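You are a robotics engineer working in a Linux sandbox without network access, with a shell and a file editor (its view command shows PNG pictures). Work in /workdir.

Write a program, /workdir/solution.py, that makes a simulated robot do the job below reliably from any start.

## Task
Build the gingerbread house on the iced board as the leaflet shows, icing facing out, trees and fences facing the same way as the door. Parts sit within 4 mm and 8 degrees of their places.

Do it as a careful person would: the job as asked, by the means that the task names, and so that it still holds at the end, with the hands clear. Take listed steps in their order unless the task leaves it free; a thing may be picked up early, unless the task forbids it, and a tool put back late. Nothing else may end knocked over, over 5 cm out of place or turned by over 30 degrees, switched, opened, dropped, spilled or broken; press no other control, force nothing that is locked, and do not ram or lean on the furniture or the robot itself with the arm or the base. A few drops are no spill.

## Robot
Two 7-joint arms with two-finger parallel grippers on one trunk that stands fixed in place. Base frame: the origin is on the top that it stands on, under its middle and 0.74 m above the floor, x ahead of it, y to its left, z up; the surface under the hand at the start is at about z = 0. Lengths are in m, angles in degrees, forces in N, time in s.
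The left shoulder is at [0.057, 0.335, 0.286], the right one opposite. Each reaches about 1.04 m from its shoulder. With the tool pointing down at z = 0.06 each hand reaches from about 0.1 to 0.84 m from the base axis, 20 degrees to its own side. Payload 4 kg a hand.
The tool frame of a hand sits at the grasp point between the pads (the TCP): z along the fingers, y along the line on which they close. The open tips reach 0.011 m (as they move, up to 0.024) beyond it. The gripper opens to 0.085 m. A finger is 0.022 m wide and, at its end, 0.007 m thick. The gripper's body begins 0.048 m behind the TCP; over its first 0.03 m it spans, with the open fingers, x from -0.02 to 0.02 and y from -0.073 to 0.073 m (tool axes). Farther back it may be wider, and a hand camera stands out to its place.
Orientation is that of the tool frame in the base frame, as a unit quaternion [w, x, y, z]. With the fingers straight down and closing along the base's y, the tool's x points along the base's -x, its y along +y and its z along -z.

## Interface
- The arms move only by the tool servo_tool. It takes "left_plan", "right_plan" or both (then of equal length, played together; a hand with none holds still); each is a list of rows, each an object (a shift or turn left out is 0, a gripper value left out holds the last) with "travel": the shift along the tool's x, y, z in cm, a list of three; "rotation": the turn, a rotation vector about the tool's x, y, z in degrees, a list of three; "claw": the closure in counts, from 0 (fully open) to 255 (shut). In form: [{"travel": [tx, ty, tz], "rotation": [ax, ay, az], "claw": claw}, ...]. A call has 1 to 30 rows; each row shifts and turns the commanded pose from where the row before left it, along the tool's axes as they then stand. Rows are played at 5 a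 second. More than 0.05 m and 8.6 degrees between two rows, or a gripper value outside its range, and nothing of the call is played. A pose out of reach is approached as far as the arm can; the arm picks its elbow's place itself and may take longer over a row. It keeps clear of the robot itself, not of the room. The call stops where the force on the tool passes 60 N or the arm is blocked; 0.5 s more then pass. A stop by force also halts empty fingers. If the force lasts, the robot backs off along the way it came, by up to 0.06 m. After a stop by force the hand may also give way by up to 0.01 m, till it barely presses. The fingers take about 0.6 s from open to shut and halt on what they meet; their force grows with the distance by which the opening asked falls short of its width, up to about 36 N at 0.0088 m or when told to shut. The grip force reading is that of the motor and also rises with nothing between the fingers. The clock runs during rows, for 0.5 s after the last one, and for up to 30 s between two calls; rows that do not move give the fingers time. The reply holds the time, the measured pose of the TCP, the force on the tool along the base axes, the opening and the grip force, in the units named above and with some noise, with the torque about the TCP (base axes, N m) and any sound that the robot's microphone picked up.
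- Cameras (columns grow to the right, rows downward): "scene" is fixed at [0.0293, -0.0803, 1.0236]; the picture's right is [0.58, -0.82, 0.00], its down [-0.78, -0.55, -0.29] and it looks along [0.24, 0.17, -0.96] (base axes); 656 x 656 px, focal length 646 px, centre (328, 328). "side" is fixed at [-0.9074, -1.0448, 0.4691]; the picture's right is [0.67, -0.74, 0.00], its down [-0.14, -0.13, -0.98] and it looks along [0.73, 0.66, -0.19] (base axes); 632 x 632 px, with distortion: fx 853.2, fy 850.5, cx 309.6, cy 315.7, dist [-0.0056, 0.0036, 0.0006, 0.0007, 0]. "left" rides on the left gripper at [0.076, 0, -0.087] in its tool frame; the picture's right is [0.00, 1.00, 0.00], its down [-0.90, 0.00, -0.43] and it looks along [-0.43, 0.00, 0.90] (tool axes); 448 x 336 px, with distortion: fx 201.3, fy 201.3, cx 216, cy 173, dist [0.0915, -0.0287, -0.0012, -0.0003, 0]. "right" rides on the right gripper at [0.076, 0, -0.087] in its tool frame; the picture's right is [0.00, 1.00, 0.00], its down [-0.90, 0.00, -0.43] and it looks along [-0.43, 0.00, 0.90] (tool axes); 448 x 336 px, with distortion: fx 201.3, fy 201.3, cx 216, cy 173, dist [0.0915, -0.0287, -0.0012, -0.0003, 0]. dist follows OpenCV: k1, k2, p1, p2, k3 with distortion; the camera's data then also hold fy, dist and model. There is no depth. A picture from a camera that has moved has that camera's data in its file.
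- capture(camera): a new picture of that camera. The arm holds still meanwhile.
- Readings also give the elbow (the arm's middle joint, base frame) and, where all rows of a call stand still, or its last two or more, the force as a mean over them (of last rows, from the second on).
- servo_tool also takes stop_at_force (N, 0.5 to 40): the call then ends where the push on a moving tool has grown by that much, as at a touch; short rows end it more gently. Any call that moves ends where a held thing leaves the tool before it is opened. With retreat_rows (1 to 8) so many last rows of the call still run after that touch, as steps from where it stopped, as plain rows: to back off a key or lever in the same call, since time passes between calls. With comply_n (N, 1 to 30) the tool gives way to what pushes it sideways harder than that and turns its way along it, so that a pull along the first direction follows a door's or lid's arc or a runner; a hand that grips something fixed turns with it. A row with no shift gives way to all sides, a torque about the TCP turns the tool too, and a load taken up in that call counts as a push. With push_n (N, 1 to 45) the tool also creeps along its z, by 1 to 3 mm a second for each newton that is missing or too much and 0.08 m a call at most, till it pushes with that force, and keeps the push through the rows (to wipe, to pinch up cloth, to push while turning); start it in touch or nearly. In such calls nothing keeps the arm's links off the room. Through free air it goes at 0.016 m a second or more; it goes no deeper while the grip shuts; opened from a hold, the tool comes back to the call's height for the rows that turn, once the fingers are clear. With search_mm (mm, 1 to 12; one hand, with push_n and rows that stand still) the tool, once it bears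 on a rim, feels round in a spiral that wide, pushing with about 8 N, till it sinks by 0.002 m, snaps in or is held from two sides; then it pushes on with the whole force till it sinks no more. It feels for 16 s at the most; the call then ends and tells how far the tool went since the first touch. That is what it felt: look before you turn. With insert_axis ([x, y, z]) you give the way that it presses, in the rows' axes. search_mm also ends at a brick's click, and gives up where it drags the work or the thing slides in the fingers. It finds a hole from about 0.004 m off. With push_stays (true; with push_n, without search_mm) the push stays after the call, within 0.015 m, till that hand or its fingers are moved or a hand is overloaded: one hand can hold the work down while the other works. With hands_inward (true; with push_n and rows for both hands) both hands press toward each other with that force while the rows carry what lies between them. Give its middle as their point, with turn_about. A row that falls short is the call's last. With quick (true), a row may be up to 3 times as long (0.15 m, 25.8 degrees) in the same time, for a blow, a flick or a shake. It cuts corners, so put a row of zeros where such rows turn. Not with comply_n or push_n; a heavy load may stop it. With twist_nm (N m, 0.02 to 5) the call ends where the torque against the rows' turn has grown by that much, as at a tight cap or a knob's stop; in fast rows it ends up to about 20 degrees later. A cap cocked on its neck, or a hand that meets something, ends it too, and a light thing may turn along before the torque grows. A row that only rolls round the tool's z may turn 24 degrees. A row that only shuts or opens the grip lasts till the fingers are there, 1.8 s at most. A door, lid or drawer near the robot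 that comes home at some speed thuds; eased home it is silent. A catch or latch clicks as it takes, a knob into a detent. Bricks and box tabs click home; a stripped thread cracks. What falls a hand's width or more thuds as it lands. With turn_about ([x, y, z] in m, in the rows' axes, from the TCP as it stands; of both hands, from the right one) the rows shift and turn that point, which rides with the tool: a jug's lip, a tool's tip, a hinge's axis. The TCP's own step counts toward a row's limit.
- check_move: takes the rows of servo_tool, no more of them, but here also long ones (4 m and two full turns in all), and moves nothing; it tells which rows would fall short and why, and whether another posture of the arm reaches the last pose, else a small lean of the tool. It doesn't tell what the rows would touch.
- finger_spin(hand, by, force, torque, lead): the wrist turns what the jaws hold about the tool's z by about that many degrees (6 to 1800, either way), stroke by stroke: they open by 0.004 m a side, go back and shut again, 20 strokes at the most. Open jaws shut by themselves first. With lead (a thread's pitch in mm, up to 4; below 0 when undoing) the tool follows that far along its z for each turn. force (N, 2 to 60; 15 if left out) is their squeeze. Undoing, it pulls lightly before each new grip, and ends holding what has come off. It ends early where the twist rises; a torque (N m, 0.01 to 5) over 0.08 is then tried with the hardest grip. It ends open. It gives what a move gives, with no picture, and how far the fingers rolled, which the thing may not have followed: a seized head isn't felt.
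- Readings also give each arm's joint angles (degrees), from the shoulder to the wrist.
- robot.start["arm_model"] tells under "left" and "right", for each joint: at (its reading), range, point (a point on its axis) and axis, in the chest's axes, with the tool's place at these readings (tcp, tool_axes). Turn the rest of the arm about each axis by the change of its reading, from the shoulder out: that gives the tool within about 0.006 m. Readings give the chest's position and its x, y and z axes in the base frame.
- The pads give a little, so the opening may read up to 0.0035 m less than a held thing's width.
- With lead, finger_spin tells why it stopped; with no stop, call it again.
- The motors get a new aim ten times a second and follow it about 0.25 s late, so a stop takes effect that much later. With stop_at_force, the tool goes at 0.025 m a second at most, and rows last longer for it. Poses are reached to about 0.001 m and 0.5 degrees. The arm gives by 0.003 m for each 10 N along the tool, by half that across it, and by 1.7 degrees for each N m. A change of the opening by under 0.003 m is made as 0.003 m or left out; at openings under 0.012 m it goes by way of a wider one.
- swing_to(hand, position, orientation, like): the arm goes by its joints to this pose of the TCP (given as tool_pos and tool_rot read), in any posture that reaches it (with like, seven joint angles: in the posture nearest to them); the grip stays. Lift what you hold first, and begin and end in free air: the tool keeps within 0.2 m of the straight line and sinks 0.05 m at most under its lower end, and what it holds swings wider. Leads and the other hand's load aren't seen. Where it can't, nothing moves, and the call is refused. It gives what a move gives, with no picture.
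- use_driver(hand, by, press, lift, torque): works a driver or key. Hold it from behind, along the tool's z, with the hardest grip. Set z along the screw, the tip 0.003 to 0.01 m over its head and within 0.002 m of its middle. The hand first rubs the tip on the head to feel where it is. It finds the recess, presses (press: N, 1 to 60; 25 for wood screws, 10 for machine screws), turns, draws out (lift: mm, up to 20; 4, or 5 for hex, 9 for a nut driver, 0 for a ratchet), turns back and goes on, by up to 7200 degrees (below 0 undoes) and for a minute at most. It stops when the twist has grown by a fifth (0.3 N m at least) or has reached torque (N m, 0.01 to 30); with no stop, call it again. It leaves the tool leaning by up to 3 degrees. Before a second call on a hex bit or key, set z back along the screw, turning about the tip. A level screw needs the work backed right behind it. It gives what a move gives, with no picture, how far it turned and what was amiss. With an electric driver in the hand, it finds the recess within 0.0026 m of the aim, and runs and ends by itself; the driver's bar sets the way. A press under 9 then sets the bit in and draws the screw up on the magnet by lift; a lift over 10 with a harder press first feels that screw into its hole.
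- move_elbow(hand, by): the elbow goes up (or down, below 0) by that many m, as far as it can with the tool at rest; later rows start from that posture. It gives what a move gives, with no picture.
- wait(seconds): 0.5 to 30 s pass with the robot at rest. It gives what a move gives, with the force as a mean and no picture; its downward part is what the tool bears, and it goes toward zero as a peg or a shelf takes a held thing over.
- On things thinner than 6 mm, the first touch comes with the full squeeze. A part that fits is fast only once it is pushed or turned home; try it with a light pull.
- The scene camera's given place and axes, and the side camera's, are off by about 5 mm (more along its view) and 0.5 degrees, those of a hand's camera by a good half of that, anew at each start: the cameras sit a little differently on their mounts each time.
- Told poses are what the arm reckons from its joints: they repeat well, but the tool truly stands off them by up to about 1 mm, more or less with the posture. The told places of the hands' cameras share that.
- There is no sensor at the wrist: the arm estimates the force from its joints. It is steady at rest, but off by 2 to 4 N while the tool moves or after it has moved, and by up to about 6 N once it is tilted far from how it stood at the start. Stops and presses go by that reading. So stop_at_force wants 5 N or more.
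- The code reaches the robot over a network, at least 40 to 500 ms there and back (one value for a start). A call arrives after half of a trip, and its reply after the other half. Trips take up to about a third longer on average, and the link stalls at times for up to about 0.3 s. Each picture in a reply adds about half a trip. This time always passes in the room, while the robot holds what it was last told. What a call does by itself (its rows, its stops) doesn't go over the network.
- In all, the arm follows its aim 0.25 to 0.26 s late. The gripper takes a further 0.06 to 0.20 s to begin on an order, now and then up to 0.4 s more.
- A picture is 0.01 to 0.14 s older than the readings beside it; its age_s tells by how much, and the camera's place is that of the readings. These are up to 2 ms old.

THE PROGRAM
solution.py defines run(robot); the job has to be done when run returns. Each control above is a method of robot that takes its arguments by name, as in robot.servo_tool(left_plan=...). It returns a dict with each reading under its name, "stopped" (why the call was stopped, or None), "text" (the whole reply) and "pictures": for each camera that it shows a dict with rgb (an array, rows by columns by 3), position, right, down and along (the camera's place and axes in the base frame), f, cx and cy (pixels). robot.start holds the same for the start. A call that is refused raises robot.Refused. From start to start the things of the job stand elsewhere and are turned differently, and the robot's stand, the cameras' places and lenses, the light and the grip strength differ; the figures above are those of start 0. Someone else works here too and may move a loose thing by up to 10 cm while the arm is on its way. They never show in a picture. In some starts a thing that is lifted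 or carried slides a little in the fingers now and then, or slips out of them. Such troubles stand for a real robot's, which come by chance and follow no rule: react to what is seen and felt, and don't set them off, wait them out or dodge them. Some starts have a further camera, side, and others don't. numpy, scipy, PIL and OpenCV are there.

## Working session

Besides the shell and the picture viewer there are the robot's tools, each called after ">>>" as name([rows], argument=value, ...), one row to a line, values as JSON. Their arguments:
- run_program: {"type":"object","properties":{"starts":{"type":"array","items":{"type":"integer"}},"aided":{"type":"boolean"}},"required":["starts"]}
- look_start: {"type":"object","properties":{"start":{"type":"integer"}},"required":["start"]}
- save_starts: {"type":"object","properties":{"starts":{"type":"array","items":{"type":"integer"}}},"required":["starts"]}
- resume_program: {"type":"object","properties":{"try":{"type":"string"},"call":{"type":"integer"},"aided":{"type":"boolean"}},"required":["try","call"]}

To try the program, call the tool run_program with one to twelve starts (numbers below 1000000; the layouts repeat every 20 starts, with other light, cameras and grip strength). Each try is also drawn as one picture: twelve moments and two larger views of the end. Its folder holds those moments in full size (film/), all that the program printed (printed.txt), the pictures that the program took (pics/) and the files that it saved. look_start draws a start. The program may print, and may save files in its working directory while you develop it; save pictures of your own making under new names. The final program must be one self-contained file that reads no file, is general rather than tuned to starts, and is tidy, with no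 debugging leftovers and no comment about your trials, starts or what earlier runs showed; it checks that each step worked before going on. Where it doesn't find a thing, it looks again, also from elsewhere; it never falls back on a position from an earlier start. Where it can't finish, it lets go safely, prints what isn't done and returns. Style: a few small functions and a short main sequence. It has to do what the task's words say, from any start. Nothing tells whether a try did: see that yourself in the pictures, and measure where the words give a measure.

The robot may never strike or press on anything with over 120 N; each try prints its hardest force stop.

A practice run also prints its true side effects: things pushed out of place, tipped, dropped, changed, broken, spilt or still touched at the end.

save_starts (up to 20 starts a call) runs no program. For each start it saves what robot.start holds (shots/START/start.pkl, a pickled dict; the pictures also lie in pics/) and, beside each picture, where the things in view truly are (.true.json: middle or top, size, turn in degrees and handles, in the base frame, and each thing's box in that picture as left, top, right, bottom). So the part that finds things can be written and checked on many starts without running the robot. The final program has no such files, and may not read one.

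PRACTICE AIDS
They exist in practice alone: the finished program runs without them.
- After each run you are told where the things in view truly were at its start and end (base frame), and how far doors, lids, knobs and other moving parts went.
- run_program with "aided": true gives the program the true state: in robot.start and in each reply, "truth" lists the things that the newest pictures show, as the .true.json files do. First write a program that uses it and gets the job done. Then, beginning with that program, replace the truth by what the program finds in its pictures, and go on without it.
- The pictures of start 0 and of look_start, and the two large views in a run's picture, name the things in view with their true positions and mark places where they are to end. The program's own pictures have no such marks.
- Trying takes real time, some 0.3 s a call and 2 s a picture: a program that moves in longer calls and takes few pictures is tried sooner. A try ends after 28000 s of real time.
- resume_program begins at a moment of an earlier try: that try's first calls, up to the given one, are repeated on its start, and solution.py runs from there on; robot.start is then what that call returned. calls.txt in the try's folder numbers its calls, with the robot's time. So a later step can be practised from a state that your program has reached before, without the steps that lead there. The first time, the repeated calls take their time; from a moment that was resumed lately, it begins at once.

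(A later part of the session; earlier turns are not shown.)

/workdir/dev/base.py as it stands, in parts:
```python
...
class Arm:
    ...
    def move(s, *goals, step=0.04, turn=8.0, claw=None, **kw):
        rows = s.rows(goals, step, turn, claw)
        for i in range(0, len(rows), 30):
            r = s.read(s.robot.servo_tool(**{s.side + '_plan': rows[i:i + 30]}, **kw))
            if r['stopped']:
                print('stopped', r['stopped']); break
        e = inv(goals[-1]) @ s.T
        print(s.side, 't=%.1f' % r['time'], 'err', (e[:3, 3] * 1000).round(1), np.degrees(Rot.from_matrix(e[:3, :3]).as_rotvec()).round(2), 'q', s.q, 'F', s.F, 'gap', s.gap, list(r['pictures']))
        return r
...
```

```bash
cd /workdir/runs/077_start186; sed -n 318,562p calls.txt | tr '\n' ';' | sed 's/servo_tool/sv/g; s/ s / /g'; cat ../../dev/pm.py; ls film
```

```text
318 757.7 capture;319 760.2 sv;320 761.4 sv;321 763.5 sv;322 764.5 sv;323 765.8 sv;324 767.0 sv;325 768.1 sv;326 769.8 sv;327 771.0 sv;328 772.2 sv;329 773.4 sv;330 774.7 sv;331 775.9 sv;332 777.5 sv;333 778.7 sv;334 779.9 sv;335 781.0 sv;336 782.3 sv;337 783.5 sv;338 784.7 sv;339 785.9 sv;340 787.1 sv;341 788.3 sv;342 789.5 sv;343 790.7 sv;344 791.9 sv;345 793.0 sv;346 795.0 sv;347 796.9 sv;348 799.5 swing_to;349 800.7 sv;350 802.3 sv;351 805.1 sv;352 808.6 swing_to;353 812.1 swing_to;354 814.1 sv;355 814.4 capture;356 814.8 capture;357 816.8 sv;358 817.1 capture;359 817.6 capture;360 818.8 sv;361 819.8 sv;362 820.8 sv;363 821.8 sv;364 823.4 sv;365 824.5 sv;366 824.8 capture;367 825.2 capture;368 826.6 sv;369 828.2 sv;370 828.5 capture;371 829.0 capture;372 830.9 sv;373 842.0 sv;374 844.7 swing_to;375 847.5 swing_to;376 850.1 swing_to;377 853.3 swing_to;378 854.7 sv;379 856.5 sv;380 860.8 swing_to;381 864.7 swing_to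;382 868.2 swing_to;383 868.5 capture;384 874.6 swing_to;385 875.8 sv;386 879.2 swing_to;387 882.3 swing_to;388 885.3 swing_to;389 887.1 sv;390 887.4 capture;391 889.9 sv;392 891.1 sv;393 893.3 sv;394 894.3 sv;395 895.5 sv;396 896.6 sv;397 897.9 sv;398 899.1 sv;399 900.3 sv;400 901.5 sv;401 902.9 sv;402 904.1 sv;403 905.3 sv;404 906.9 sv;405 908.1 sv;406 909.3 sv;407 910.5 sv;408 911.9 sv;409 913.1 sv;410 914.7 sv;411 916.0 sv;412 917.2 sv;413 918.4 sv;414 919.6 sv;415 920.7 sv;416 922.0 sv;417 923.2 sv;418 925.0 sv;419 927.2 sv;420 930.4 swing_to;421 933.6 swing_to;422 934.9 sv;423 941.2 swing_to;424 946.4 swing_to;425 946.6 capture;426 947.1 capture;427 949.1 sv;428 949.3 capture;429 949.8 capture;430 951.9 sv;431 952.9 sv;432 954.5 sv;433 955.6 sv;434 956.0 capture;435 956.4 capture;436 957.8 sv;437 959.2 sv;438 959.5 capture;439 959.9 capture;440 963.9 swing_to;441 966.6 swing_to;442 968.3 sv;443 975.9 swing_to;444 977.1 sv;445 977.4 capture;446 979.3 sv;447 982.3 swing_to;448 985.0 swing_to;449 986.4 sv;450 991.8 swing_to;451 997.2 swing_to;452 1002.1 swing_to;453 1003.7 sv;454 1004.1 capture;455 1006.7 sv;456 1008.6 sv;457 1009.8 sv;458 1011.0 sv;459 1012.2 sv;460 1013.4 sv;461 1014.5 sv;462 1015.8 sv;463 1017.7 sv;464 1019.4 sv;465 1021.4 swing_to;466 1022.6 sv;467 1024.5 sv;468 1028.0 swing_to;469 1031.6 swing_to;470 1033.0 sv;471 1033.3 capture;472 1033.7 capture;473 1035.9 sv;474 1036.2 capture;475 1036.6 capture;476 1037.8 sv;477 1038.8 sv;478 1039.8 sv;479 1041.0 sv;480 1041.3 capture;481 1041.7 capture;482 1043.1 sv;483 1044.5 sv;484 1044.8 capture;485 1045.2 capture;486 1047.4 sv;487 1049.2 sv;488 1052.8 swing_to;489 1056.0 swing_to;490 1057.6 sv;491 1060.1 swing_to;492 1062.5 swing_to;493 1063.5 sv;494 1069.0 swing_to;495 1074.4 swing_to;496 1074.7 capture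;497 1077.5 swing_to;498 1078.7 sv;499 1079.0 capture;500 1080.7 sv;501 1092.8 swing_to;502 1094.1 sv;503 1094.4 capture;504 1097.8 swing_to;505 1098.0 capture;506 1100.4 swing_to;507 1100.7 capture;508 1105.6 swing_to;509 1105.9 capture;510 1108.7 swing_to;511 1109.0 capture;512 1112.1 swing_to;513 1116.6 swing_to;514 1120.4 swing_to;515 1120.7 capture;516 1123.9 swing_to;517 1125.0 sv;518 1125.2 capture;519 1136.8 swing_to;520 1137.1 capture;521 1140.3 swing_to;522 1140.6 capture;523 1143.5 swing_to;524 1143.8 capture;525 1148.8 swing_to;526 1149.1 capture;527 1152.7 swing_to;528 1152.9 capture;529 1156.0 swing_to;530 1156.4 capture;531 1187.7 sv;532 1189.5 sv;533 1191.0 swing_to;534 1197.7 swing_to;535 1204.1 swing_to;536 1204.4 capture;537 1206.0 sv;538 1209.0 swing_to;539 1210.2 sv;540 1210.5 capture;541 1212.1 sv;542 1224.8 swing_to;543 1226.0 sv;544 1226.3 capture;545 1229.1 swing_to;546 1229.3 capture;547 1232.5 swing_to;548 1232.8 capture;549 1237.0 swing_to;550 1237.3 capture;551 1243.0 swing_to;552 1243.3 capture;553 1246.1 swing_to;554 1252.5 swing_to;555 1258.7 swing_to;556 1259.1 capture;557 1262.3 swing_to;558 1262.6 capture;559 1275.7 swing_to;560 1276.0 capture;561 1278.8 swing_to;562 1279.2 capture;import sys,cv2,numpy as np
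run=sys.argv[1]; cols=int(sys.argv[2]); sc=float(sys.argv[3]); ims=[]
import glob
for n in sys.argv[4:]:
    f=glob.glob(f'/workdir/runs/{run}/pics/{int(n):03d}_*.png')[0]; im=cv2.imread(f); im=cv2.resize(im,(int(448*sc),int(336*sc)),interpolation=cv2.INTER_CUBIC)
    cv2.putText(im,f.split('/')[-1][:-4],(5,18),0,.6,(0,255,255),2); ims.append(im)
while len(ims)%cols: ims.append(ims[0]*0)
cv2.imwrite('/workdir/v/a.png',np.vstack([np.hstack(ims[i:i+cols]) for i in range(0,len(ims),cols)]))
00_0s.png
01_46s.png
02_104s.png
03_187s.png
04_320s.png
05_494s.png
06_681s.png
07_861s.png
08_1060s.png
09_1293s.png
10_1515s.png
11_1748s.png
```

```bash
cd /workdir/dev; cat p4_site.py
```

```text
# ---------------------------------------------------------------- finding things

KIT = {GABLE: 2, SLAB: 2, WALL: 2, FENCE: 2, TREE: 2, CHIMNEY: 1, LOLLIPOP: 1}


def play_in_hand(load):
    """How far a load may be from where it is thought to be: it slides and pivots between the pads, but hardly else."""
    across = abs(load.pose[1, :3]) > 0.9
    if load.shape is LOLLIPOP:
        return spread(np.where(across, 0.6, 1.5), 2)
    return spread(np.where(across, 0.6, 3), np.where(across, 6, 0.1 if load.shape.flat else 0.5))


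def fit_resting(shots, part, guess, bodies):
    """Fit a piece that keeps its height and its tilt."""
    axes = abs(guess[:3, :3].T)
    sigma = spread(axes @ [4, 4, 0.4], axes @ [0.2, 0.2, 5])
    return fit(shots, part, guess, sigma, bodies, floor=part.flat * 0.021)


def find_stick(overlay, ball, bodies):
    """The lollipop whose ball is at this point. Its stick is faint on the board, but white, which a slot is not.

    From a ball on the table the stick may also lean up on something.
    """
    stick, found = np.outer(np.linspace(6, 40, 9) * MM, UP), []
    leans = [(82, 1.0)] + [(100, 0.8), (115, 0.8)] * bool(ball[2] < 0.02)
    for heading, (lean, trust) in product(range(0, 360, 10), leans):
        guess = shift(*ball) @ turn("z", heading) @ turn("y", lean) @ shift(*-LOLLIPOP.ball)
        match = fit_resting(overlay.shots, LOLLIPOP, guess, bodies)
        found.append(Body(LOLLIPOP, match.pose, trust * match.share * overlay.whiteness(carry(match.pose, stick))))
    return max(found, key=lambda piece: piece.share * (not any(overlap(piece, other) for other in bodies)))


def is_upright(piece):
    return piece.pose[2, 2] > 0.95


def overlap(first, second):
    """Whether two bodies take up the same room; a fallen lollipop may lie hard against another."""
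    points = carry(inv(first.pose) @ second.pose, second.shape.filling(3 * MM))
    return first.shape.distance(points).min() < (-MM if first.shape is LOLLIPOP else MM)


class Site:
    """The robot's arms and cameras, and the room as far as they have seen it; lost: built pieces that were not to be seen."""

    def __init__(self, robot):
        self.robot, self.room, self.camera = robot, Room(), Camera(spread(8, 0.6))
        self.arms = [Arm(robot, side, self.room) for side in ("left", "right")]
        self.arms[0].other, self.arms[1].other = self.arms[::-1]
        self.surveyed, self.up_to_date, self.lost = False, False, []

    def overview(self):
        data = self.robot.capture(camera="scene")["pictures"]["scene"]
        shot = Shot(data, self.camera, [], np.concatenate([arm.bulk() for arm in self.arms]) * [1, 1, 1, 1.15])
        keep(shot, "scene")  # DEV
        return shot

    def find_board(self, shots, sigma):
        """The board's pose. Each picture judges the guesses by itself, as the cameras may not yet agree."""
        guesses = Overlay(shots).search(BOARD, shift(z=0.018), 4) + [body.pose for body in [self.room.board] if body]
        found, built = Match(), self.room.built
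        for guess in guesses:
            views = [fit([shot], BOARD, guess, sigma, built) for shot in shots]
            found = max(found, Match(guess, sum(v.met for v in views), sum(v.due for v in views)), key=lambda m: m.evidence)
        if found.met:
            found.pose = fit(shots, BOARD, found.pose, sigma, built, reaches=(9, 6, 4, 3, 2, 2)).pose
        return found

    def get_bearings(self, offset):
        """Draw the hands back, and find the board and the leaflet behind it well enough to move about."""
        scene = [self.overview()]
        for arm in self.arms:
            if offset:
                arm.go_to_any([shift(0.3 + offset, 0.55 * arm.stand[0, 1] + offset, 0.29) @ DOWN])
            else:
                arm.move(frame(arm.tool[:3, :3], (min(arm.tool[0, 3], 0.36), arm.tool[1, 3], 0.29)))
        hands = [arm.look() for arm in self.arms]
        for arm in self.arms:
            arm.park()
        scene.append(self.overview())
        for shots in (scene, hands):
            found = self.find_board(shots, spread(9, [0.5, 0.5, 5]))
            say("board", found)  # DEV
            if found.share > 0.7:
                break
        else:
            raise Trouble("the board is not to be seen")
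        board = self.room.board = Body(BOARD, found.pose)
        far_edge = carry(board.pose, BOARD.skin)[:, 0].max()
        behind = (TABLE[..., 0] > far_edge + 0.04) & (abs(TABLE[..., 1] - board.middle[1]) < 0.35)
        guesses = Overlay(shots, [board]).search(LEAFLET, np.eye(4), 5, 0, np.arange(-16, 17, 2), behind)
        found = best_fit(shots, LEAFLET, guesses, spread([9, 9, 2], [0.5, 0.5, 5]), [board])
        say("leaflet", found)  # DEV
        if found.share < 0.3:
            raise Trouble("the leaflet is not to be seen")
        self.room.fixed[1:] = Body(LEAFLET, found.pose), Body(WINDOW_WALL, found.pose)
        self.room.unseen = Body(UNSEEN, found.pose)
        return shots

    def tour(self, offset):
        """Pictures of the board from close by, and of the table on both sides of it."""
        near, wide = [], []
        for arm, side in zip(self.arms, (1, -1)):
            arm.clear_the_way()
            near += [arm.view(self.room.board.pose[:3, 3], 0.24, -side * heading, tilt)
                     for heading, tilt in ((90, 32), (45, 10), (-15, 32))]
            wide += [arm.view((x + offset, side * (y + offset), 0), 0.33, 0, 12)
                     for x, y in ((0.17, 0.12), (0.38, 0.22), (0.38, 0.45), (0.17, 0.45))]
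        self.arms[1].park()
        return [shot for shot in near if shot], [shot for shot in wide if shot]

    def first_survey(self, offset):
        """Find the board, true the cameras up against it, and find the pieces."""
        first, room = self.get_bearings(offset), self.room
        near, wide = self.tour(offset)
        found = self.find_board(near, spread([9, 9, 1], [0.1, 0.1, 5]))
        say("board", found, len(near), len(wide))  # DEV
        if found.share < 0.7:
            raise Trouble("the board is not to be seen")
        if first[0].camera is self.camera:
            correction = found.pose @ inv(room.board.pose)
            self.camera.mount = inv(first[0].told) @ correction @ first[0].told
            for body in room.fixed[1:] + [room.unseen]:
                body.pose = correction @ body.pose
        shots = first + near + wide
        room.board.pose = calibrate(shots, found.pose)
        balance_white(shots, room.board.pose)
        say("board", show(room.board.pose), [show(c.mount) for c in (self.camera, self.arms[0].camera, self.arms[1].camera)])  # DEV
        self.take_stock(shots[1:])
        self.surveyed = True

    def survey(self, offset):
        """Look everywhere again, as things are not where they were."""
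        room = self.room
        room.clutter = None
        near, wide = self.tour(offset)
        shots = [self.overview()] + near + wide
        found = self.find_board(shots, spread([9, 9, 0.3], [0.05, 0.05, 5]))
        say("board", found)  # DEV
        if found.share < 0.5:
            raise Trouble("the board is not to be seen")
        room.move_board(found.pose)
        self.take_stock(shots)

    def candidates(self, overlay, part, count, former):
        """Bodies that may be the loose pieces of a kind, the likeliest first.

        Once work has begun, one may have fallen on the board or a rack, and the lollipop may stand on or in the board.
        """
        shots, pieces = overlay.shots, self.room.pieces()
        guesses = overlay.search(part, part.rest, count + 5, part.flat * 0.02) + [p.pose for p in former if p.shape is part]
        fits = [(fit_resting(shots, part, T, pieces), 1.0) for T in guesses]
        if self.surveyed and not part.flat:
            guesses = [T for z in (0.018, 0.009) for T in overlay.search(part, shift(z=z) @ part.rest, count + 5)]
            if part is LOLLIPOP:
                guesses += [T for z in (0.018, 0.006) for T in overlay.search(part, shift(z=z), 2, angles=np.zeros(1))]
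            fits += [(fit(shots, part, T, spread(4, 6), pieces), 0.8) for T in guesses]
        found = sorted((Body(part, match.pose, trust * match.share) for match, trust in fits), key=lambda piece: -piece.share)
        if self.surveyed and part is LOLLIPOP and found and not is_upright(found[0]):
            return [find_stick(overlay, carry(found[0].pose, LOLLIPOP.ball), pieces)]
        return found

    def take_stock(self, shots):
        """Find the pieces that are still loose, and whatever else stands on the table."""
        room = self.room
        overlay, former, room.loose = Overlay(shots, room.fixed[:2] + room.built), room.loose, []
        for part, count in KIT.items():
            count -= sum(piece.shape is part for piece in room.built)
            if part is LOLLIPOP:
                overlay = Overlay(shots, room.fixed[:2] + room.pieces())
            for piece in self.candidates(overlay, part, count, former) if count else []:
                if count and piece.share > 0.45 and not any(overlap(piece, other) for other in room.pieces()):
                    room.loose.append(piece)
                    count -= 1
                    say("  found", part.name, show(piece.pose), "%.2f" % piece.share, error(self, piece))  # DEV
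            if count: say("  MISSING", part.name)  # DEV
        room.clutter = cKDTree(Overlay(shots, room.fixed[:2] + [room.board] + room.pieces()).clutter())

    def refit(self, piece, shot, trust):
        """Make sure that a loose piece is still in its place, and correct its pose by this picture as far as trusted."""
        found = fit_resting([shot], piece.shape, piece.pose, self.room.pieces(piece))
        distance, angle = apart(piece.pose @ shift(*piece.shape.middle), found.pose @ shift(*piece.shape.middle))
        say("  refit", piece.shape.name, show(inv(piece.pose) @ found.pose), "%d/%d" % (found.met, found.due), error(self, Body(piece.shape, found.pose)))  # DEV
        if found.share < 0.52 * piece.share or distance > 9 * MM or angle > 12:
            raise Trouble(f"the {piece.shape.name} is not where it was")
        piece.pose = piece.pose @ motion(twist_of(inv(piece.pose) @ found.pose) * trust)

    def close_view(self, target, *direction):
        for arm in sorted(self.arms, key=lambda arm: norm(arm.stand[0, :2] - target[:2])):
            shot = arm.clear_the_way() and arm.view(target, *direction)
            if shot:
                return shot
        raise Trouble("no hand can get a close look")

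    def shows_door(self, piece):
        """Look at the faces of a flat piece, and turn its pose so that the icing is toward -y; tells whether it has a door."""
        for way in np.sign(piece.pose[0, 1]) * np.array([1, -1]):
            heading = np.degrees(np.arctan2(way * piece.pose[1, 1], way * piece.pose[0, 1]))
            shot = self.close_view(piece.middle, 0.24, heading, 42, (15, -15, 40, -40), (1, 0.7))
            self.refit(piece, shot, [0.5, 0, 0, 0, 0, 0])
            front, icing, red = face_colours(shot, piece, self.room.pieces(piece))
            say("  face", front, "icing %.2f red %.2f" % (icing, red))  # DEV
            if icing > 0.1:
                piece.pose = piece.pose @ turn("z", 0 if front else 180)
                return red > 0.5
        raise Trouble(f"the icing of the {piece.shape.name} is not to be seen")

    def true_up(self, shots, bodies):
        """True pictures up against the board, whose place is taken as the first of them has it."""
        room = self.room
        level, free = spread([4, 4, 0.2], [0.03, 0.03, 2]), spread(2, 0.25)
        board = fit(shots, BOARD, room.board.pose, level, bodies, slack=spread(1, 0.2)).pose
        board = fit(shots[:1], BOARD, board, level / 2, bodies, (4, 2, 1.5)).pose
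        views = [fit([shot], BOARD, board, free, bodies, slack=np.zeros(6)) for shot in shots]
        say("  board", show(inv(room.board.pose) @ board), [("%d/%d" % (v.met, v.due), show(inv(board) @ v.pose)) for v in views])  # DEV
        if sum(view.met - 0.4 * view.due for view in views) < 0:
            raise Trouble("the board is not where it was")
        room.move_board(board)
        for shot, view in zip(shots, views):
            shot.nudge = inv(shot.pose) @ board @ inv(view.pose) @ shot.pose
        return shots

    def regard(self, worker, piece, sigma):
        """The pose of a piece on or over the board, measured against the board."""
        room, part, guess = self.room, piece.shape, piece.pose
        shots = self.true_up([worker.look(), worker.other.look()], room.pieces(piece) + [piece])
        found = fit(shots, part, guess, sigma, room.pieces(piece), floor=room.icing)
        if found.met < 0.7 * found.due - 3:
            slid = [guess @ shift(*part.middle) @ shift(x, 0, z) @ turn("y", a) @ shift(*-part.middle)
                    for x in (0, -0.007, 0.007) for z in (0, -0.007, 0.006, 0.012) for a in (0, -14, 14)]
            other = best_fit(shots, part, slid, sigma, room.pieces(piece), floor=room.icing)
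            say("  slid?", "%d/%d" % (found.met, found.due), "%d/%d" % (other.met, other.due), show(inv(guess) @ other.pose))  # DEV
            if other.share > 0.65 and other.evidence > found.evidence + 12:
                found = other
        note_fit(shots, part, guess, found.pose, room)  # DEV
        say("  regard", part.name, show(inv(guess) @ found.pose), "%d/%d" % (found.met, found.due), error(self, Body(part, found.pose)))  # DEV
        if found.met < 0.4 * found.due - 6:
            raise Trouble(f"the {part.name} is not to be seen where it should be")
        return found.pose

    def look_over(self):
        """Measure the built pieces anew from three sides, and note which of them are lost."""
        room, lost = self.room, []
        house, heading = carry(room.board.pose, (0, 0, 0.03)), np.degrees(np.arctan2(*room.board.pose[1::-1, 0]))
        shots = [self.close_view(house + 0.03 * np.cos(np.radians(a)) * -room.board.pose[:3, 0], 0.25, heading + a, 35)
                 for a in (0, 90, 180)]
        self.true_up(shots, room.pieces())
        for piece in room.built:
            leans = [piece.pose @ turn("x", a) for a in ((0, -4, 4) if piece.shape.flat else (0,))]
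            found = best_fit(shots, piece.shape, leans, spread(1.5, [3, 1, 1]), room.pieces(piece), floor=room.icing)
            note_fit(shots, piece.shape, piece.pose, found.pose, room)  # DEV
            say("  over", piece.shape.name, show(inv(piece.pose) @ found.pose), "%d/%d" % (found.met, found.due), error(self, Body(piece.shape, found.pose)))  # DEV
            if found.evidence > 10 and piece.shape is not WALL:
                piece.pose = found.pose
            elif found.met < 0.35 * found.due - 6:
                lost.append(piece)
        self.lost = lost
```

```bash
cd /workdir/runs/077_start186; ls pics | grep png | tr '\n' ' ' | cut -c1-1900; echo; grep -n capture calls.txt | awk '{print NR": #"$1" "$2}' | sed -n 72,125p | tr '\n' ';'; cd ../../dev; python pm.py 077_start186 4 1 360 368 407 408 410 411 418 419 422 423 454 461
```

```text
000_left.png 000_right.png 000_scene.png 000_side.png 001_scene.png 004_left.png 005_right.png 012_scene.png 017_left.png 022_left.png 025_left.png 027_left.png 030_left.png 033_left.png 035_left.png 042_right.png 047_right.png 052_right.png 054_right.png 057_right.png 060_right.png 062_right.png 069_left.png 075_left.png 093_left.png 094_right.png 096_left.png 097_right.png 104_left.png 105_right.png 107_left.png 108_right.png 111_left.png 112_right.png 122_left.png 126_left.png 155_left.png 156_right.png 158_left.png 159_right.png 165_left.png 166_right.png 168_left.png 169_right.png 173_left.png 174_right.png 184_left.png 195_right.png 209_right.png 210_left.png 212_right.png 213_left.png 217_right.png 218_left.png 220_right.png 221_left.png 225_right.png 226_left.png 233_left.png 239_left.png 254_left.png 255_right.png 257_left.png 258_right.png 264_left.png 265_right.png 267_left.png 268_right.png 271_left.png 272_right.png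 279_left.png 284_right.png 289_right.png 296_left.png 306_right.png 316_left.png 321_left.png 325_left.png 327_left.png 329_left.png 332_left.png 334_left.png 338_right.png 340_right.png 344_right.png 347_right.png 349_right.png 351_right.png 353_right.png 355_scene.png 360_left.png 368_right.png 407_right.png 408_left.png 410_right.png 411_left.png 418_right.png 419_left.png 422_right.png 423_left.png 454_left.png 461_right.png 497_right.png 498_left.png 500_right.png 501_left.png 507_right.png 508_left.png 511_right.png 512_left.png 518_right.png 527_left.png 545_left.png 546_right.png 548_left.png 549_right.png 554_left.png 555_right.png 558_left.png 559_right.png 571_left.png 574_left.png 578_left.png 580_left.png 582_left.png 584_left.png 586_left.png 591_right.png 594_right.png 596_right.png 598_right.png 600_right.png 602_right.png 604_right.png 606_scene.png 612_left.png 616_left.png 621_left.png 623_left.png 625_left.png 627_left.png 

72: #270:270 610.3;73: #274:274 616.5;74: #278:278 632.1;75: #280:280 635.8;76: #282:282 639.0;77: #284:284 645.0;78: #286:286 648.1;79: #290:290 658.2;80: #292:292 661.8;81: #296:296 677.3;82: #298:298 680.8;83: #300:300 684.1;84: #302:302 690.1;85: #304:304 693.2;86: #306:306 696.8;87: #310:310 733.9;88: #318:318 757.7;89: #355:355 814.4;90: #356:356 814.8;91: #358:358 817.1;92: #359:359 817.6;93: #366:366 824.8;94: #367:367 825.2;95: #370:370 828.5;96: #371:371 829.0;97: #383:383 868.5;98: #390:390 887.4;99: #425:425 946.6;100: #426:426 947.1;101: #428:428 949.3;102: #429:429 949.8;103: #434:434 956.0;104: #435:435 956.4;105: #438:438 959.5;106: #439:439 959.9;107: #445:445 977.4;108: #454:454 1004.1;109: #471:471 1033.3;110: #472:472 1033.7;111: #474:474 1036.2;112: #475:475 1036.6;113: #480:480 1041.3;114: #481:481 1041.7;115: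 #484:484 1044.8;116: #485:485 1045.2;117: #496:496 1074.7;118: #499:499 1079.0;119: #503:503 1094.4;120: #505:505 1098.0;121: #507:507 1100.7;122: #509:509 1105.9;123: #511:511 1109.0;124: #515:515 1120.7;125: #518:518 1125.2;
```

View /workdir/v/a.png

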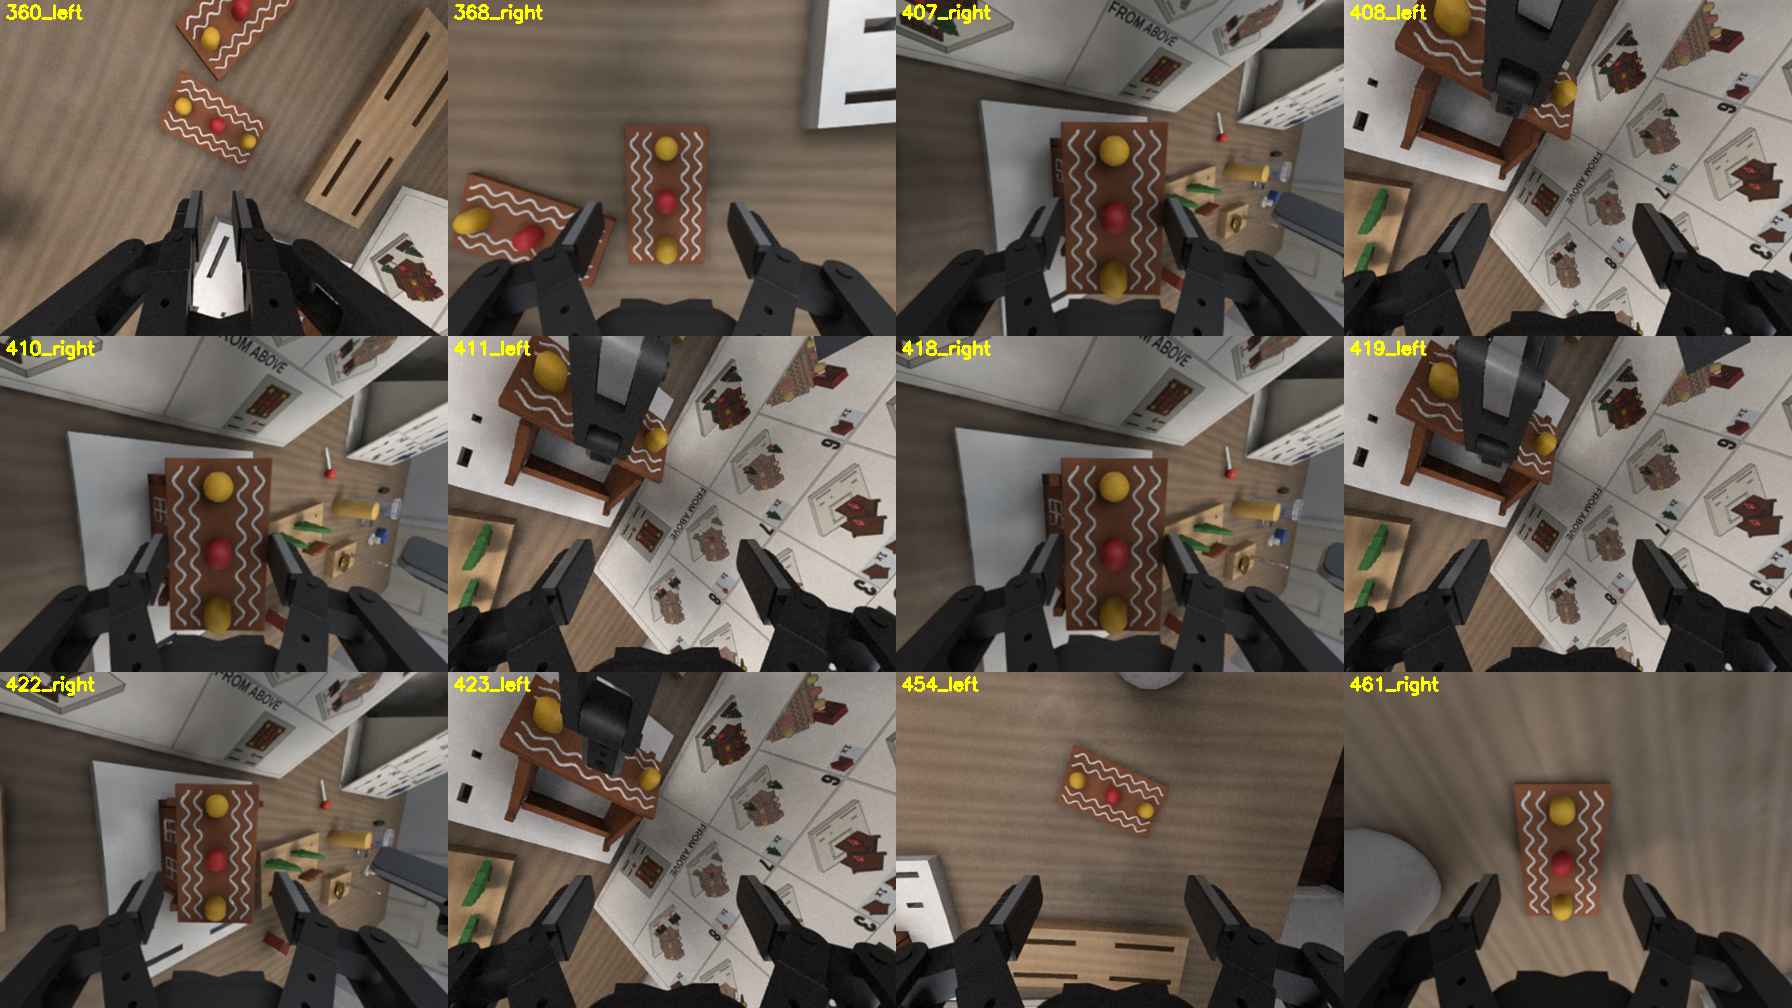

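```bash
cd /workdir/dev; cat p3_arm.py; cat > ../solution.py <<'E'
def run(robot):
    s = robot.start
    for k in ("time","left_tool_pos","left_tool_rot","left_joint angles","right_tool_pos","right_tool_rot","right_joint angles","left_finger_gap","right_finger_gap"):
        print(k, s.get(k))
    for c in ("scene","left","right"):
        robot.capture(camera=c)
E
```

```text
# ---------------------------------------------------------------- arms

class Trouble(Exception):
    """A step did not go as it should."""


LENS = frame(np.column_stack([[0, 1, 0], unit([-0.902, 0, -0.431]), unit([-0.431, 0, 0.902])]), (0.076, 0, -0.087))
HAND_BALLS = np.array([(0.084, 0, -0.103, 0.03), (0.06, 0, -0.12, 0.025), (-0.04, 0, -0.11, 0.028), (0, 0, -0.12, 0.046),
                       (0.055, 0.025, -0.165, 0.032), (0.055, -0.025, -0.165, 0.032)])
OPEN = 0.085


def between(A, B, count):
    """Poses along the straight line from A to B."""
    spin = twist_of(inv(A) @ B)[3:]
    return np.array([frame(A[:3, :3] @ Rotation.from_rotvec(spin * t).as_matrix(), A[:3, 3] + t * (B - A)[:3, 3])
                     for t in np.arange(1, count + 1) / count])


def viewpoint(target, distance, heading, tilt, roll):
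    """The tool pose whose camera looks at a point toward a heading, tilted from straight down."""
    sight = turn("z", heading) @ turn("y", -tilt) @ DOWN @ turn("z", 90 + roll) @ shift(z=-distance)
    return shift(*target) @ sight @ turn("x", -13) @ inv(LENS)


class Kinematics:
    def __init__(self, model, chest):
        self.at, self.limits = np.array(model["at"]), np.array(model["range"])
        self.points, self.axes = np.array(model["point"]) + chest, unit(model["axis"])
        self.tool = frame(np.array(model["tool_axes"]).T, model["tcp"] + chest)
        self.repertoire = self.low_postures(300000)

    def low_postures(self, count):
        """Of so many postures drawn at random, the easy ones that have the camera low over the table, with its poses."""
        draw = np.random.default_rng(0)
        q = draw.uniform([-70, -20, 0, 15, 0, 0, -165], [105, 85, 0, 142, 0, 0, 165], (count, 7))
        q[:, [2, 4, 5]] = draw.normal(0, [25, 45, 40], (count, 3))
        q[:, 5] += 180 - q[:, 1] - q[:, 3]
        lenses = np.concatenate([self.chain(some)[2] for some in np.array_split(q, 30)]) @ LENS
        keep = (abs(lenses[:, 2, 3] - 0.2) < 0.12) & (self.slack(q).min(1) > 10)
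        return q[keep], lenses[keep]

    def chain(self, q):
        """The joints' places and axes and the tool's pose, for rows of joint angles."""
        R, t, points, axes = np.tile(np.eye(3), (len(q), 1, 1)), np.zeros((len(q), 3)), [], []
        for point, axis, angle in zip(self.points, self.axes, np.radians(q - self.at).T[..., None, None]):
            points.append(R @ point + t)
            axes.append(R @ axis)
            K = np.cross(axis, np.eye(3)).T
            R = R @ (np.eye(3) + np.sin(angle) * K + (1 - np.cos(angle)) * (K @ K))
            t = points[-1] - R @ point
        tool = np.tile(np.eye(4), (len(q), 1, 1))
        tool[:, :3, :3], tool[:, :3, 3] = R, t
        return np.stack(points, 1), np.stack(axes, 1), tool @ self.tool

    def solve(self, goals, q, rounds=25):
        """Joint angles near q that reach the goals, and which of them do."""
        q = np.array(q, float)
        for _ in range(rounds):
            points, axes, tool = self.chain(q)
            error = np.c_[(goals - tool)[:, :3, 3], 0.15 * np.cross(tool[:, :3, :3], goals[:, :3, :3], axis=1).sum(2)]
            J = np.concatenate([np.cross(axes, tool[:, None, :3, 3] - points), 0.3 * axes], 2)
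            step = np.degrees(J @ np.linalg.solve(J.transpose(0, 2, 1) @ J + 1e-4 * np.eye(6), error[..., None]))[..., 0]
            q += step / (abs(step).max(1, keepdims=True) / 20).clip(1)
            q[:, 1::2] = q[:, 1::2].clip(*self.limits[1::2].T)
        return q, (norm(error, axis=1) < 0.5 * MM) & ((tool * goals)[:, :3, :3].sum((1, 2)) > 2)

    def slack(self, q):
        return np.minimum(q - self.limits[:, 0], self.limits[:, 1] - q)

    def strain(self, q):
        """How awkward postures are: near the joints' ends, twisted, or with a low elbow."""
        slack = self.slack(q)
        cost = (((35 - slack).clip(0) / 25) ** 2).sum(1) + 0.3 * ((q[:, [2, 4]] / 90) ** 2).sum(1)
        cost += ((0.55 - self.chain(q)[0][:, 3, 2]).clip(0) / 0.1) ** 2 + ((15 - q[:, 5]).clip(0) / 20) ** 2
        return np.where((slack > [8, 8, 8, 3, 8, 4, 10]).all(1), cost, np.inf)

    def postures(self, goals):
        """For each goal the least awkward joint angles and their strain (infinite if out of reach)."""
        swivels = np.array([0, 25, -25, 55, -55, 90, -90])
        goals = np.repeat(goals, len(swivels), 0)
        swivel = np.resize(swivels, len(goals))
        wrist = goals[:, :3, 3] - 0.31 * goals[:, :3, 2] - self.points[1]
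        q = np.tile([0.0, 25, 0, 100, 0, 60, 0], (len(goals), 1))
        q[:, 0] = np.degrees(np.arctan2(wrist[:, 1], wrist[:, 0])) * self.axes[0, 2] + 0.75 * swivel
        q[:, 2] = swivel
        _, axes, tool = self.chain(q)
        q[:, 6] = np.degrees(np.arctan2((np.cross(tool[:, :3, 0], goals[:, :3, 0]) * axes[:, 6]).sum(1),
                                        (tool[:, :3, 0] * goals[:, :3, 0]).sum(1)))
        q, reached = self.solve(goals, q)
        q = (q + 180) % 360 - 180
        strain = np.where(reached, self.strain(q), np.inf).reshape(-1, len(swivels))
        best = strain.argmin(1)
        return q[best + len(swivels) * np.arange(len(best))], strain.min(1)

    def balls(self, q):
        """Balls (x, y, z, radius) that enclose the upper arm, forearm and wrist."""
        points = self.chain(q)[0]
        parts = [np.insert(points[:, a] + t * (points[:, b] - points[:, a]), 3, radius, 1)
                 for a, b, radius, n in ((1, 3, 0.06, 9), (3, 5, 0.052, 8), (5, 6, 0.048, 6))
                 for t in np.linspace(0, 1, n)]
        return np.stack(parts, 1)


def hand_balls(tools, gap):
    """Balls that enclose the whole hand, for each tool pose."""
    fingers = [(0, s * (gap / 2 + y), z, r) for s in (-1, 1) for y, z, r in ((0.004, 0.005, 0.02), (0.015, -0.045, 0.035))]
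    balls = np.r_[HAND_BALLS, fingers]
    return np.array([np.c_[carry(T, balls[:, :3]), balls[:, 3]] for T in tools])


def load_balls(tools, load):
    """Small balls on a load (a body in the tool frame, or None), for each tool pose."""
    points = [carry(T @ load.pose, load.shape.skin[::5]) for T in tools] if load else [np.zeros((0, 3))]
    return np.insert(np.concatenate(points), 3, 0.002, 1)


def ball_gap(first, second):
    first, second = first.reshape(-1, 1, 4), second.reshape(1, -1, 4)
    return (norm(first[..., :3] - second[..., :3], axis=2) - first[..., 3] - second[..., 3]).min()


class Room:
    """Where everything is known to stand, and the grasps at which a hand met something (bumps).

    Travelling hands keep out of unseen, as loose things may be anywhere in it.
    """

    def __init__(self):
        self.post, self.loose, self.built, self.bumps = Body(POST, np.eye(4)), [], [], []
        self.fixed, self.board, self.unseen, self.clutter = [self.post], None, None, None

    @property
    def icing(self):
        """The height under which a piece on the board can't be told from its slot."""
        return self.board.pose[2, 3] + 2 * MM

    def pieces(self, but=None):
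        return [piece for piece in self.loose + self.built if piece is not but]

    def bodies(self, but=None):
        return [body for body in self.fixed + [self.board] if body] + self.pieces(but)

    @contextmanager
    def without(self, piece):
        lists = self.loose, self.built
        self.loose, self.built = [[p for p in pieces if p is not piece] for pieces in lists]
        yield
        self.loose, self.built = lists

    def build_in(self, piece, step):
        piece.step = step
        self.loose.remove(piece)
        self.built.append(piece)

    def move_board(self, pose):
        for piece in self.built:
            piece.pose = pose @ inv(self.board.pose) @ piece.pose
        self.board.pose = pose

    def bumps_near(self, grasp):
        return sum(norm((grasp - bump)[:3, 3]) < 0.015 and abs(grasp[:3, 1] @ bump[:3, 1]) > 0.9 for bump in self.bumps)

    def off_clutter(self, balls):
        """Each ball's distance from the things that are seen but not known."""
        return self.clutter.query(balls[:, :3], distance_upper_bound=0.12)[0] - balls[:, 3] - 0.005

    def clearance(self, balls, travelling=False):
        """The least distance between these balls and anything in the room."""
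        if travelling or self.clutter is None:
            return distance_from(self.bodies() + [self.unseen] * bool(self.unseen), balls)
        return min(distance_from(self.bodies(), balls), self.off_clutter(balls).min())


def distance_from(bodies, balls, table=True):
    """The least distance, up to 0.05 m, between balls and these bodies or the table."""
    least = min(0.05, (balls[:, 2] - balls[:, 3]).min() if table else 1)
    for body in bodies:
        local = carry(inv(body.pose), balls[:, :3])
        near = norm(np.maximum(body.shape.low - local, local - body.shape.high).clip(0), axis=1) - balls[:, 3] < least
        if near.any():
            least = min(least, (body.shape.distance(local[near]) - balls[near, 3]).min())
    return least


class Arm:
    def __init__(self, robot, side, room):
        self.robot, self.side, self.room = robot, side, room
        self.kin = Kinematics(robot.start["arm_model"][side], np.array(robot.start["chest position"]))
        self.column = np.array([(*self.kin.points[0, :2], z, 0.055 + 0.015 * (z > 0.27)) for z in np.arange(0, 0.72, 0.05)])
        self.stand = self.column[:6]
        self.camera, self.other, self.load, self.source = Camera(spread(3, 0.4)), None, None, None
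        self.note(robot.start)
        self.aim, self.claw = self.tool, 0

    def note(self, reply):
        w, x, y, z = reply[self.side + "_tool_rot"]
        self.tool = frame(Rotation.from_quat([x, y, z, w]).as_matrix(), reply[self.side + "_tool_pos"])
        self.q, self.gap = np.array(reply[self.side + "_joint angles"]), reply[self.side + "_finger_gap"]
        self.grip = reply[self.side + "_finger_force"]
        self.reply = reply  # DEV
        heard(self)  # DEV
        return reply["stopped"]

    @contextmanager
    def supposing(self, gap):
        actual, self.gap = self.gap, gap
        yield
        self.gap = actual

    def hand(self):
        return Body(gripper(round(self.gap / MM)), self.tool)

    def bulk(self):
        """Balls that enclose this arm, its stand and its hand as they are now."""
        return np.r_[self.stand, self.balls([self.tool], self.q[None], self.gap)[0]]

    def outline(self, tools, q, gap):
        """Balls on the arm and the gripper at these poses, with a margin that grows away from the finger tips."""
        skin = gripper(round(gap / MM)).skin
        margins = 0.05 * (reach_of_tips(gap) - skin[:, 2])
        balls = self.balls(tools, q, gap)[:, :-4].reshape(-1, 4)
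        return np.concatenate([balls + [0, 0, 0, 0.004]] + [np.c_[carry(T, skin), margins] for T in tools])

    def off_itself(self, tools, q):
        """The least distance of the hand from its own stand and upper arm at these poses."""
        pairs = zip(hand_balls(tools, self.gap), self.kin.balls(q))
        return min(ball_gap(hand, np.r_[self.stand, links[:7]]) for hand, links in pairs) - 0.005

    def balls(self, tools, q, gap):
        """Balls that enclose the arm and its hand at these poses."""
        return np.concatenate([self.kin.balls(q), hand_balls(tools, gap)], 1)

    def off_other(self, tools, q, parked=False):
        """The least distance at these poses from the other arm, as it is now or when it is parked."""
        return ball_gap(self.balls(tools, q, self.gap), self.other.column if parked else self.other.bulk())

    def clearance(self, tools, q, travelling=False, load=None):
        """The least distance of the arm and its load from the room at these poses."""
        least = min(self.room.clearance(self.outline(tools, q, self.gap), travelling), self.off_itself(tools, q))
        return min(least, self.room.clearance(load_balls(tools, load))) if load else least

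    def glide(self, *goals, step=0.04, **options):
        """Move straight through these poses; tells why the move was stopped, if it was."""
        rows, last = [], self.aim
        for goal in goals:
            distance, angle = apart(last, goal)
            for pose in between(last, goal, int(max(distance / step, angle / 8)) + 1):
                d, last = twist_of(inv(last) @ pose), pose
                rows.append({"travel": (d[:3] * 100).tolist(), "rotation": np.degrees(d[3:]).tolist()})
        for i in range(0, len(rows), 30):
            stopped = self.note(self.robot.servo_tool(**{self.side + "_plan": rows[i:i + 30]}, **options))
            if stopped:
                self.aim = self.tool
                return stopped
        self.aim = goals[-1]
        return None

    def move(self, *goals, **options):
        stopped = self.glide(*goals, **options)
        if stopped:
            raise Trouble(f"the {self.side} arm was stopped: {stopped}")

    def settle(self, goal):
        """Bring the load's foot closely to where this tool pose has it, making up for what the arm falls short."""
        self.move(shift(*(self.aim - self.tool)[:3, 3] / 2) @ goal)
        for _ in range(3):
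            short = ((goal - self.tool) @ self.load.pose)[:3, 3]
            if norm(short) > 0.3 * MM:
                self.move(shift(*0.8 * short) @ self.aim)

    def fingers(self, gap):
        claw = min(round(255 * (1 - gap / OPEN)), 255)
        if claw != self.claw:
            self.claw = claw
            self.note(self.robot.servo_tool(**{self.side + "_plan": [{"claw": claw}]}))

    def pinch(self, width):
        """Close lightly on a brittle thing.

        The fingers often stop short, so they close anew till the grip will do. About a millimetre under the width
        the grip leaps, so they go that far only as a last resort.
        """
        self.fingers(width)
        goes = [(2 / 3, enough) for enough in np.linspace(2.4, 1.2, 10)] + [(mm, 0.8) for mm in (1, 1, 1, 1, 4 / 3, 5 / 3, 2)]
        for k, (under, enough) in enumerate(goes):
            if self.grip > 1.5 and self.gap > width + 0.55 * MM:
                break
            self.fingers(width + (5 + k % 3) * MM)
            self.fingers(width - under * MM)
            say("    pinch", under * MM, self.gap, self.grip)  # DEV
            if self.grip > enough:
                break

    def holding(self):
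        """Whether the fingers press on something; a low reading is taken anew, as a light grip is near the noise."""
        for _ in range(4):
            if self.grip > 0.6:
                return True
            self.note(self.robot.wait(seconds=0.5))
        return False

    def swing(self, tools, way):
        """Go by the joints to the last of these poses, in shorter swings if the whole one is refused."""
        x, y, z, w = Rotation.from_matrix(tools[-1][:3, :3]).as_quat()
        try:
            stopped = self.note(self.robot.swing_to(hand=self.side, position=tools[-1][:3, 3].tolist(),
                                                    orientation=[w, x, y, z], like=way[-1].tolist()))
        except self.robot.Refused:
            say("REFUSED", len(way), self.q, way[-1].round())  # DEV
            if len(way) < 2:
                raise
            half = len(way) // 2
            self.swing(tools[:half], way[:half])
            return self.swing(tools[half:], way[half:])
        self.aim = self.tool if stopped else tools[-1]
        if stopped:
            raise Trouble(f"the {self.side} arm was stopped: {stopped}")

    def look(self):
        data = self.robot.capture(camera=self.side)["pictures"][self.side]
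        shot = Shot(data, self.camera, [self.hand(), self.other.hand()], np.r_[self.bulk()[:15], self.other.bulk()[:-4]])
        keep(shot, self.side)  # DEV
        return shot

    def imagine(self, tool, hands, balls=np.zeros((0, 4))):
        """What a picture from a tool pose would cover, with the grippers and these balls standing as given."""
        shot = Shot(self.robot.start["pictures"][self.side], self.camera, hands, balls)
        shot.told = tool @ LENS
        return shot

    def follow(self, q, poses):
        """The joint angles at these poses when they are reached one by one from q, or None.

        A joint that is near its end at the outset may go a little further, as the arm can spare it by moving its elbow.
        """
        way, least = [q], np.minimum(2, self.kin.slack(q) - 6)
        for pose in poses:
            q, reached = self.kin.solve(pose[None], way[-1][None], 10)
            if not reached[0] or (self.kin.slack(q) < least).any():
                return None
            way.append(q[0])
        return np.array(way[1:])

    def lifted(self, pose, q, height, load):
        """A clear pose at this height over a pose, if need be drawn toward the middle, and its joint angles; or None."""
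        inward = unit([0.3 - pose[0, 3], 0.4 * self.stand[0, 1] - pose[1, 3], 0])
        for aside in (0, 0.04, 0.08):
            line = between(pose, shift(*(max(0, height - pose[2, 3]) * UP + aside * inward)) @ pose, 4)
            way = self.follow(q, line)
            if way is not None and self.clearance(line[-1:], way[-1:], True, load) > 0.01:
                balls = np.r_[self.outline(line, way, self.gap), load_balls(line, load)]
                if distance_from(self.room.bodies(), balls) > (0.002 if aside else -0.004):
                    return line[-1], way[-1]
        return None

    def between_stops(self, first, last):
        """Tool poses and joint angles on the way by the joints from one stop to the next."""
        way = np.linspace(first[1], last[1], 3 + int(abs(last[1] - first[1]).max() / 7))
        tools = self.kin.chain(way)[2]
        tools[[0, -1]] = first[0], last[0]
        return tools, way

    def is_clear(self, stops, load, alone):
        """Whether the way by these stops has room enough, or about as much as its ends have."""
        tools, way = map(np.concatenate, zip(*map(self.between_stops, stops, stops[1:])))
        ends = tools[[0, -1]], way[[0, -1]]
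        least = min(0.002, self.off_other(tools[:1], way[:1], alone) - 0.001)
        if self.off_other(tools, way, alone) < np.clip(self.off_other(*ends, alone) - 0.004, least, 0.015):
            return False
        return self.clearance(tools, way, True, load) > np.clip(self.clearance(*ends, True, load) - 0.005, 0.008, 0.02)

    def route(self, start, q_start, goal, q_goal, load=None, alone=False):
        """The stops (pose, joint angles) of a clear way between two poses: as low as may be, or else with the arm drawn in."""
        ends = []
        for height in (0, 0.17, 0.2, 0.23, 0.27, 0.32):
            first = self.lifted(start, q_start, height, load)
            last = first and self.lifted(goal, q_goal, height, load)
            if last:
                ends.append((first, last))
                if self.is_clear(ends[-1], load, alone):
                    return ends[-1]
        for (first, last), share, fold in product(ends[::-2], (0.5, 0.75, 0.25, 1, 0), ((0, 104), (20, 85), (-14, 120))):
            q = first[1] + share * (last[1] - first[1])
            q[1:6] = fold[0], 0, fold[1], 0, 180 - sum(fold)
            stops = first, (self.kin.chain(q[None])[2][0], q), last
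            if self.is_clear(stops, load, alone):
                return stops
        return None

    def travel(self, goal, q):
        """Take the hand and its load to a pose; tells whether there was a way."""
        stops = self.route(self.tool, self.q, goal, q, self.load)
        if stops is None:
            return False
        if apart(self.aim, stops[0][0])[0] > 0.003:
            self.move(stops[0][0], step=0.025)
        try:
            for tools, way in map(self.between_stops, stops, stops[1:]):
                legs = 1 + int(norm(np.diff(tools[:, :3, 3], axis=0), axis=1).sum() / 0.45)
                for leg in np.array_split(np.arange(1, len(way)), min(legs, len(way) - 1)):
                    self.swing(tools[leg], way[leg])
        except self.robot.Refused:
            return False
        if apart(self.aim, goal)[0] > 0.001:
            self.move(goal, step=0.025)
        return apart(self.tool, goal)[0] < 0.005

    def go_to_any(self, goals, costs=0.0, margin=0.015):
        """Go to the handiest of these poses that is clear; tells whether there was one."""
        goals = np.array(goals)
        postures, strain = self.kin.postures(goals)
        total = strain + costs + abs(postures - self.q).max(1) / 150
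        least = min(0.02, self.other.off_other([self.other.tool], self.other.q[None], True) - 0.005)
        for i in np.argsort(total)[:np.isfinite(total).sum()][:150]:
            pose, q = goals[[i]], postures[[i]]
            if self.off_other(pose, q) > least and self.clearance(pose, q) > margin and self.travel(pose[0], q[0]):
                return True
        return False

    def view(self, target, distance, heading, tilt, asides=(0, 25, -25, 60, -60, 120, -120, 180), steep=(1, 0.4)):
        """A picture of a point, from as near to this direction as the room allows, or None."""
        options = np.array(list(product((0, 0.05), asides, steep, (0, 90, 180, 270))))
        goals = [viewpoint(target, distance + far, heading + aside, tilt * s, roll) for far, aside, s, roll in options]
        costs = 20 * options[:, 0] + (abs(options[:, 1]) / 60 + 1 - options[:, 2]) * tilt / 20
        sights = [np.linspace([*target, 0], [*(goal @ LENS)[:3, 3], 0], 16) for goal in goals]
        costs += [4 * ramp(distance_from([self.room.post], sight, False), 0.018, 0) for sight in sights]
        return self.look() if self.go_to_any(goals, costs) else None

    def park(self):
        """Go out to the side, clear of the work and of the other arm."""
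        side = np.sign(self.kin.points[0, 1])
        goals = [shift(0.2, 0.6 * side, 0.26) @ turn("z", a) @ DOWN for a in range(0, 360, 45)]
        return apart(self.tool, goals[0])[0] < 0.02 or self.go_to_any(goals)

    def clear_the_way(self):
        """Have the other arm park, if need be after this one; tells whether it has."""
        return self.other.park() or (self.park() and self.other.park())
```

>>> resume_program(try="077_start186", call=373)

```text
start 186: the program ran to its end; ended at 835 s after 3 calls; force stops 0; side effects: none; picture: runs/078_start186/film.png
truly, at the start (base frame, m): iced board middle [0.4, -0.019, 0.009], turned -88.0 degrees; door gable middle [0.468, 0.196, 0.059], turned -94.0 degrees; window gable middle [0.478, 0.336, 0.059], turned -94.0 degrees; gingerbread wall middle [0.418, 0.34, 0.038], turned -94.0 degrees; biscuit tree middle [0.39, -0.171, 0.041], turned -83.0 degrees; biscuit fence middle [0.334, -0.206, 0.025], turned -83.0 degrees; gingerbread wall middle [0.408, 0.2, 0.038], turned -94.0 degrees; biscuit tree middle [0.4, -0.246, 0.041], turned -83.0 degrees; biscuit fence middle [0.347, -0.305, 0.025], turned -83.0 degrees; red lollipop middle [0.515, -0.367, 0.008], turned -70.0 degrees; roof slab middle [0.208, 0.293, 0.012], turned 158.0 degrees; roof slab middle [0.275, 0.15, 0.012], turned -93.0 degrees; biscuit chimney middle [0.224, -0.209, 0.019], turned 50.0 degrees; biscuit rack middle [0.37, -0.252, 0.009], turned -83.0 degrees; gingerbread leaflet middle [0.628, 0.01, 0.133], turned -90.0 degrees; biscuit rack middle [0.443, 0.268, 0.009], turned -94.0 degrees
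truly, at the end (base frame, m): iced board middle [0.4, -0.019, 0.009], turned -88.0 degrees; door gable middle [0.39, -0.019, 0.059], turned -88.0 degrees; window gable middle [0.48, -0.017, 0.059], turned 92.0 degrees; gingerbread wall middle [0.437, -0.059, 0.038], turned 2.0 degrees; biscuit tree middle [0.39, -0.171, 0.041], turned -83.0 degrees; biscuit fence middle [0.334, -0.206, 0.025], turned -83.0 degrees; gingerbread wall middle [0.434, 0.023, 0.038], turned -178.0 degrees; biscuit tree middle [0.4, -0.246, 0.041], turned -83.0 degrees; biscuit fence middle [0.347, -0.305, 0.025], turned -83.0 degrees; red lollipop middle [0.515, -0.367, 0.008], turned -70.0 degrees; roof slab middle [0.208, 0.293, 0.012], turned 158.0 degrees; roof slab middle [0.436, 0.016, 0.098], turned -89.0 degrees; biscuit chimney middle [0.224, -0.209, 0.019], turned 50.0 degrees; gingerbread leaflet middle [0.628, 0.01, 0.133], turned -90.0 degrees; biscuit rack middle [0.443, 0.268, 0.009], turned -94.0 degrees; biscuit rack middle [0.37, -0.252, 0.009], turned -83.0 degrees
time 833.9
left_tool_pos [0.4752, -0.0369, 0.3201]
left_tool_rot [0.105, 0.467, 0.861, 0.171]
left_joint angles [29.3, 39.6, -52.0, 65.4, 52.5, 94.0, 162.3]
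right_tool_pos [0.4218, 0.0456, 0.1841]
right_tool_rot [0.336, 0.931, 0.059, 0.128]
right_joint angles [70.1, 53.7, 14.4, 59.8, 22.3, 92.9, -55.5]
left_finger_gap 0.0852
right_finger_gap 0.072
```

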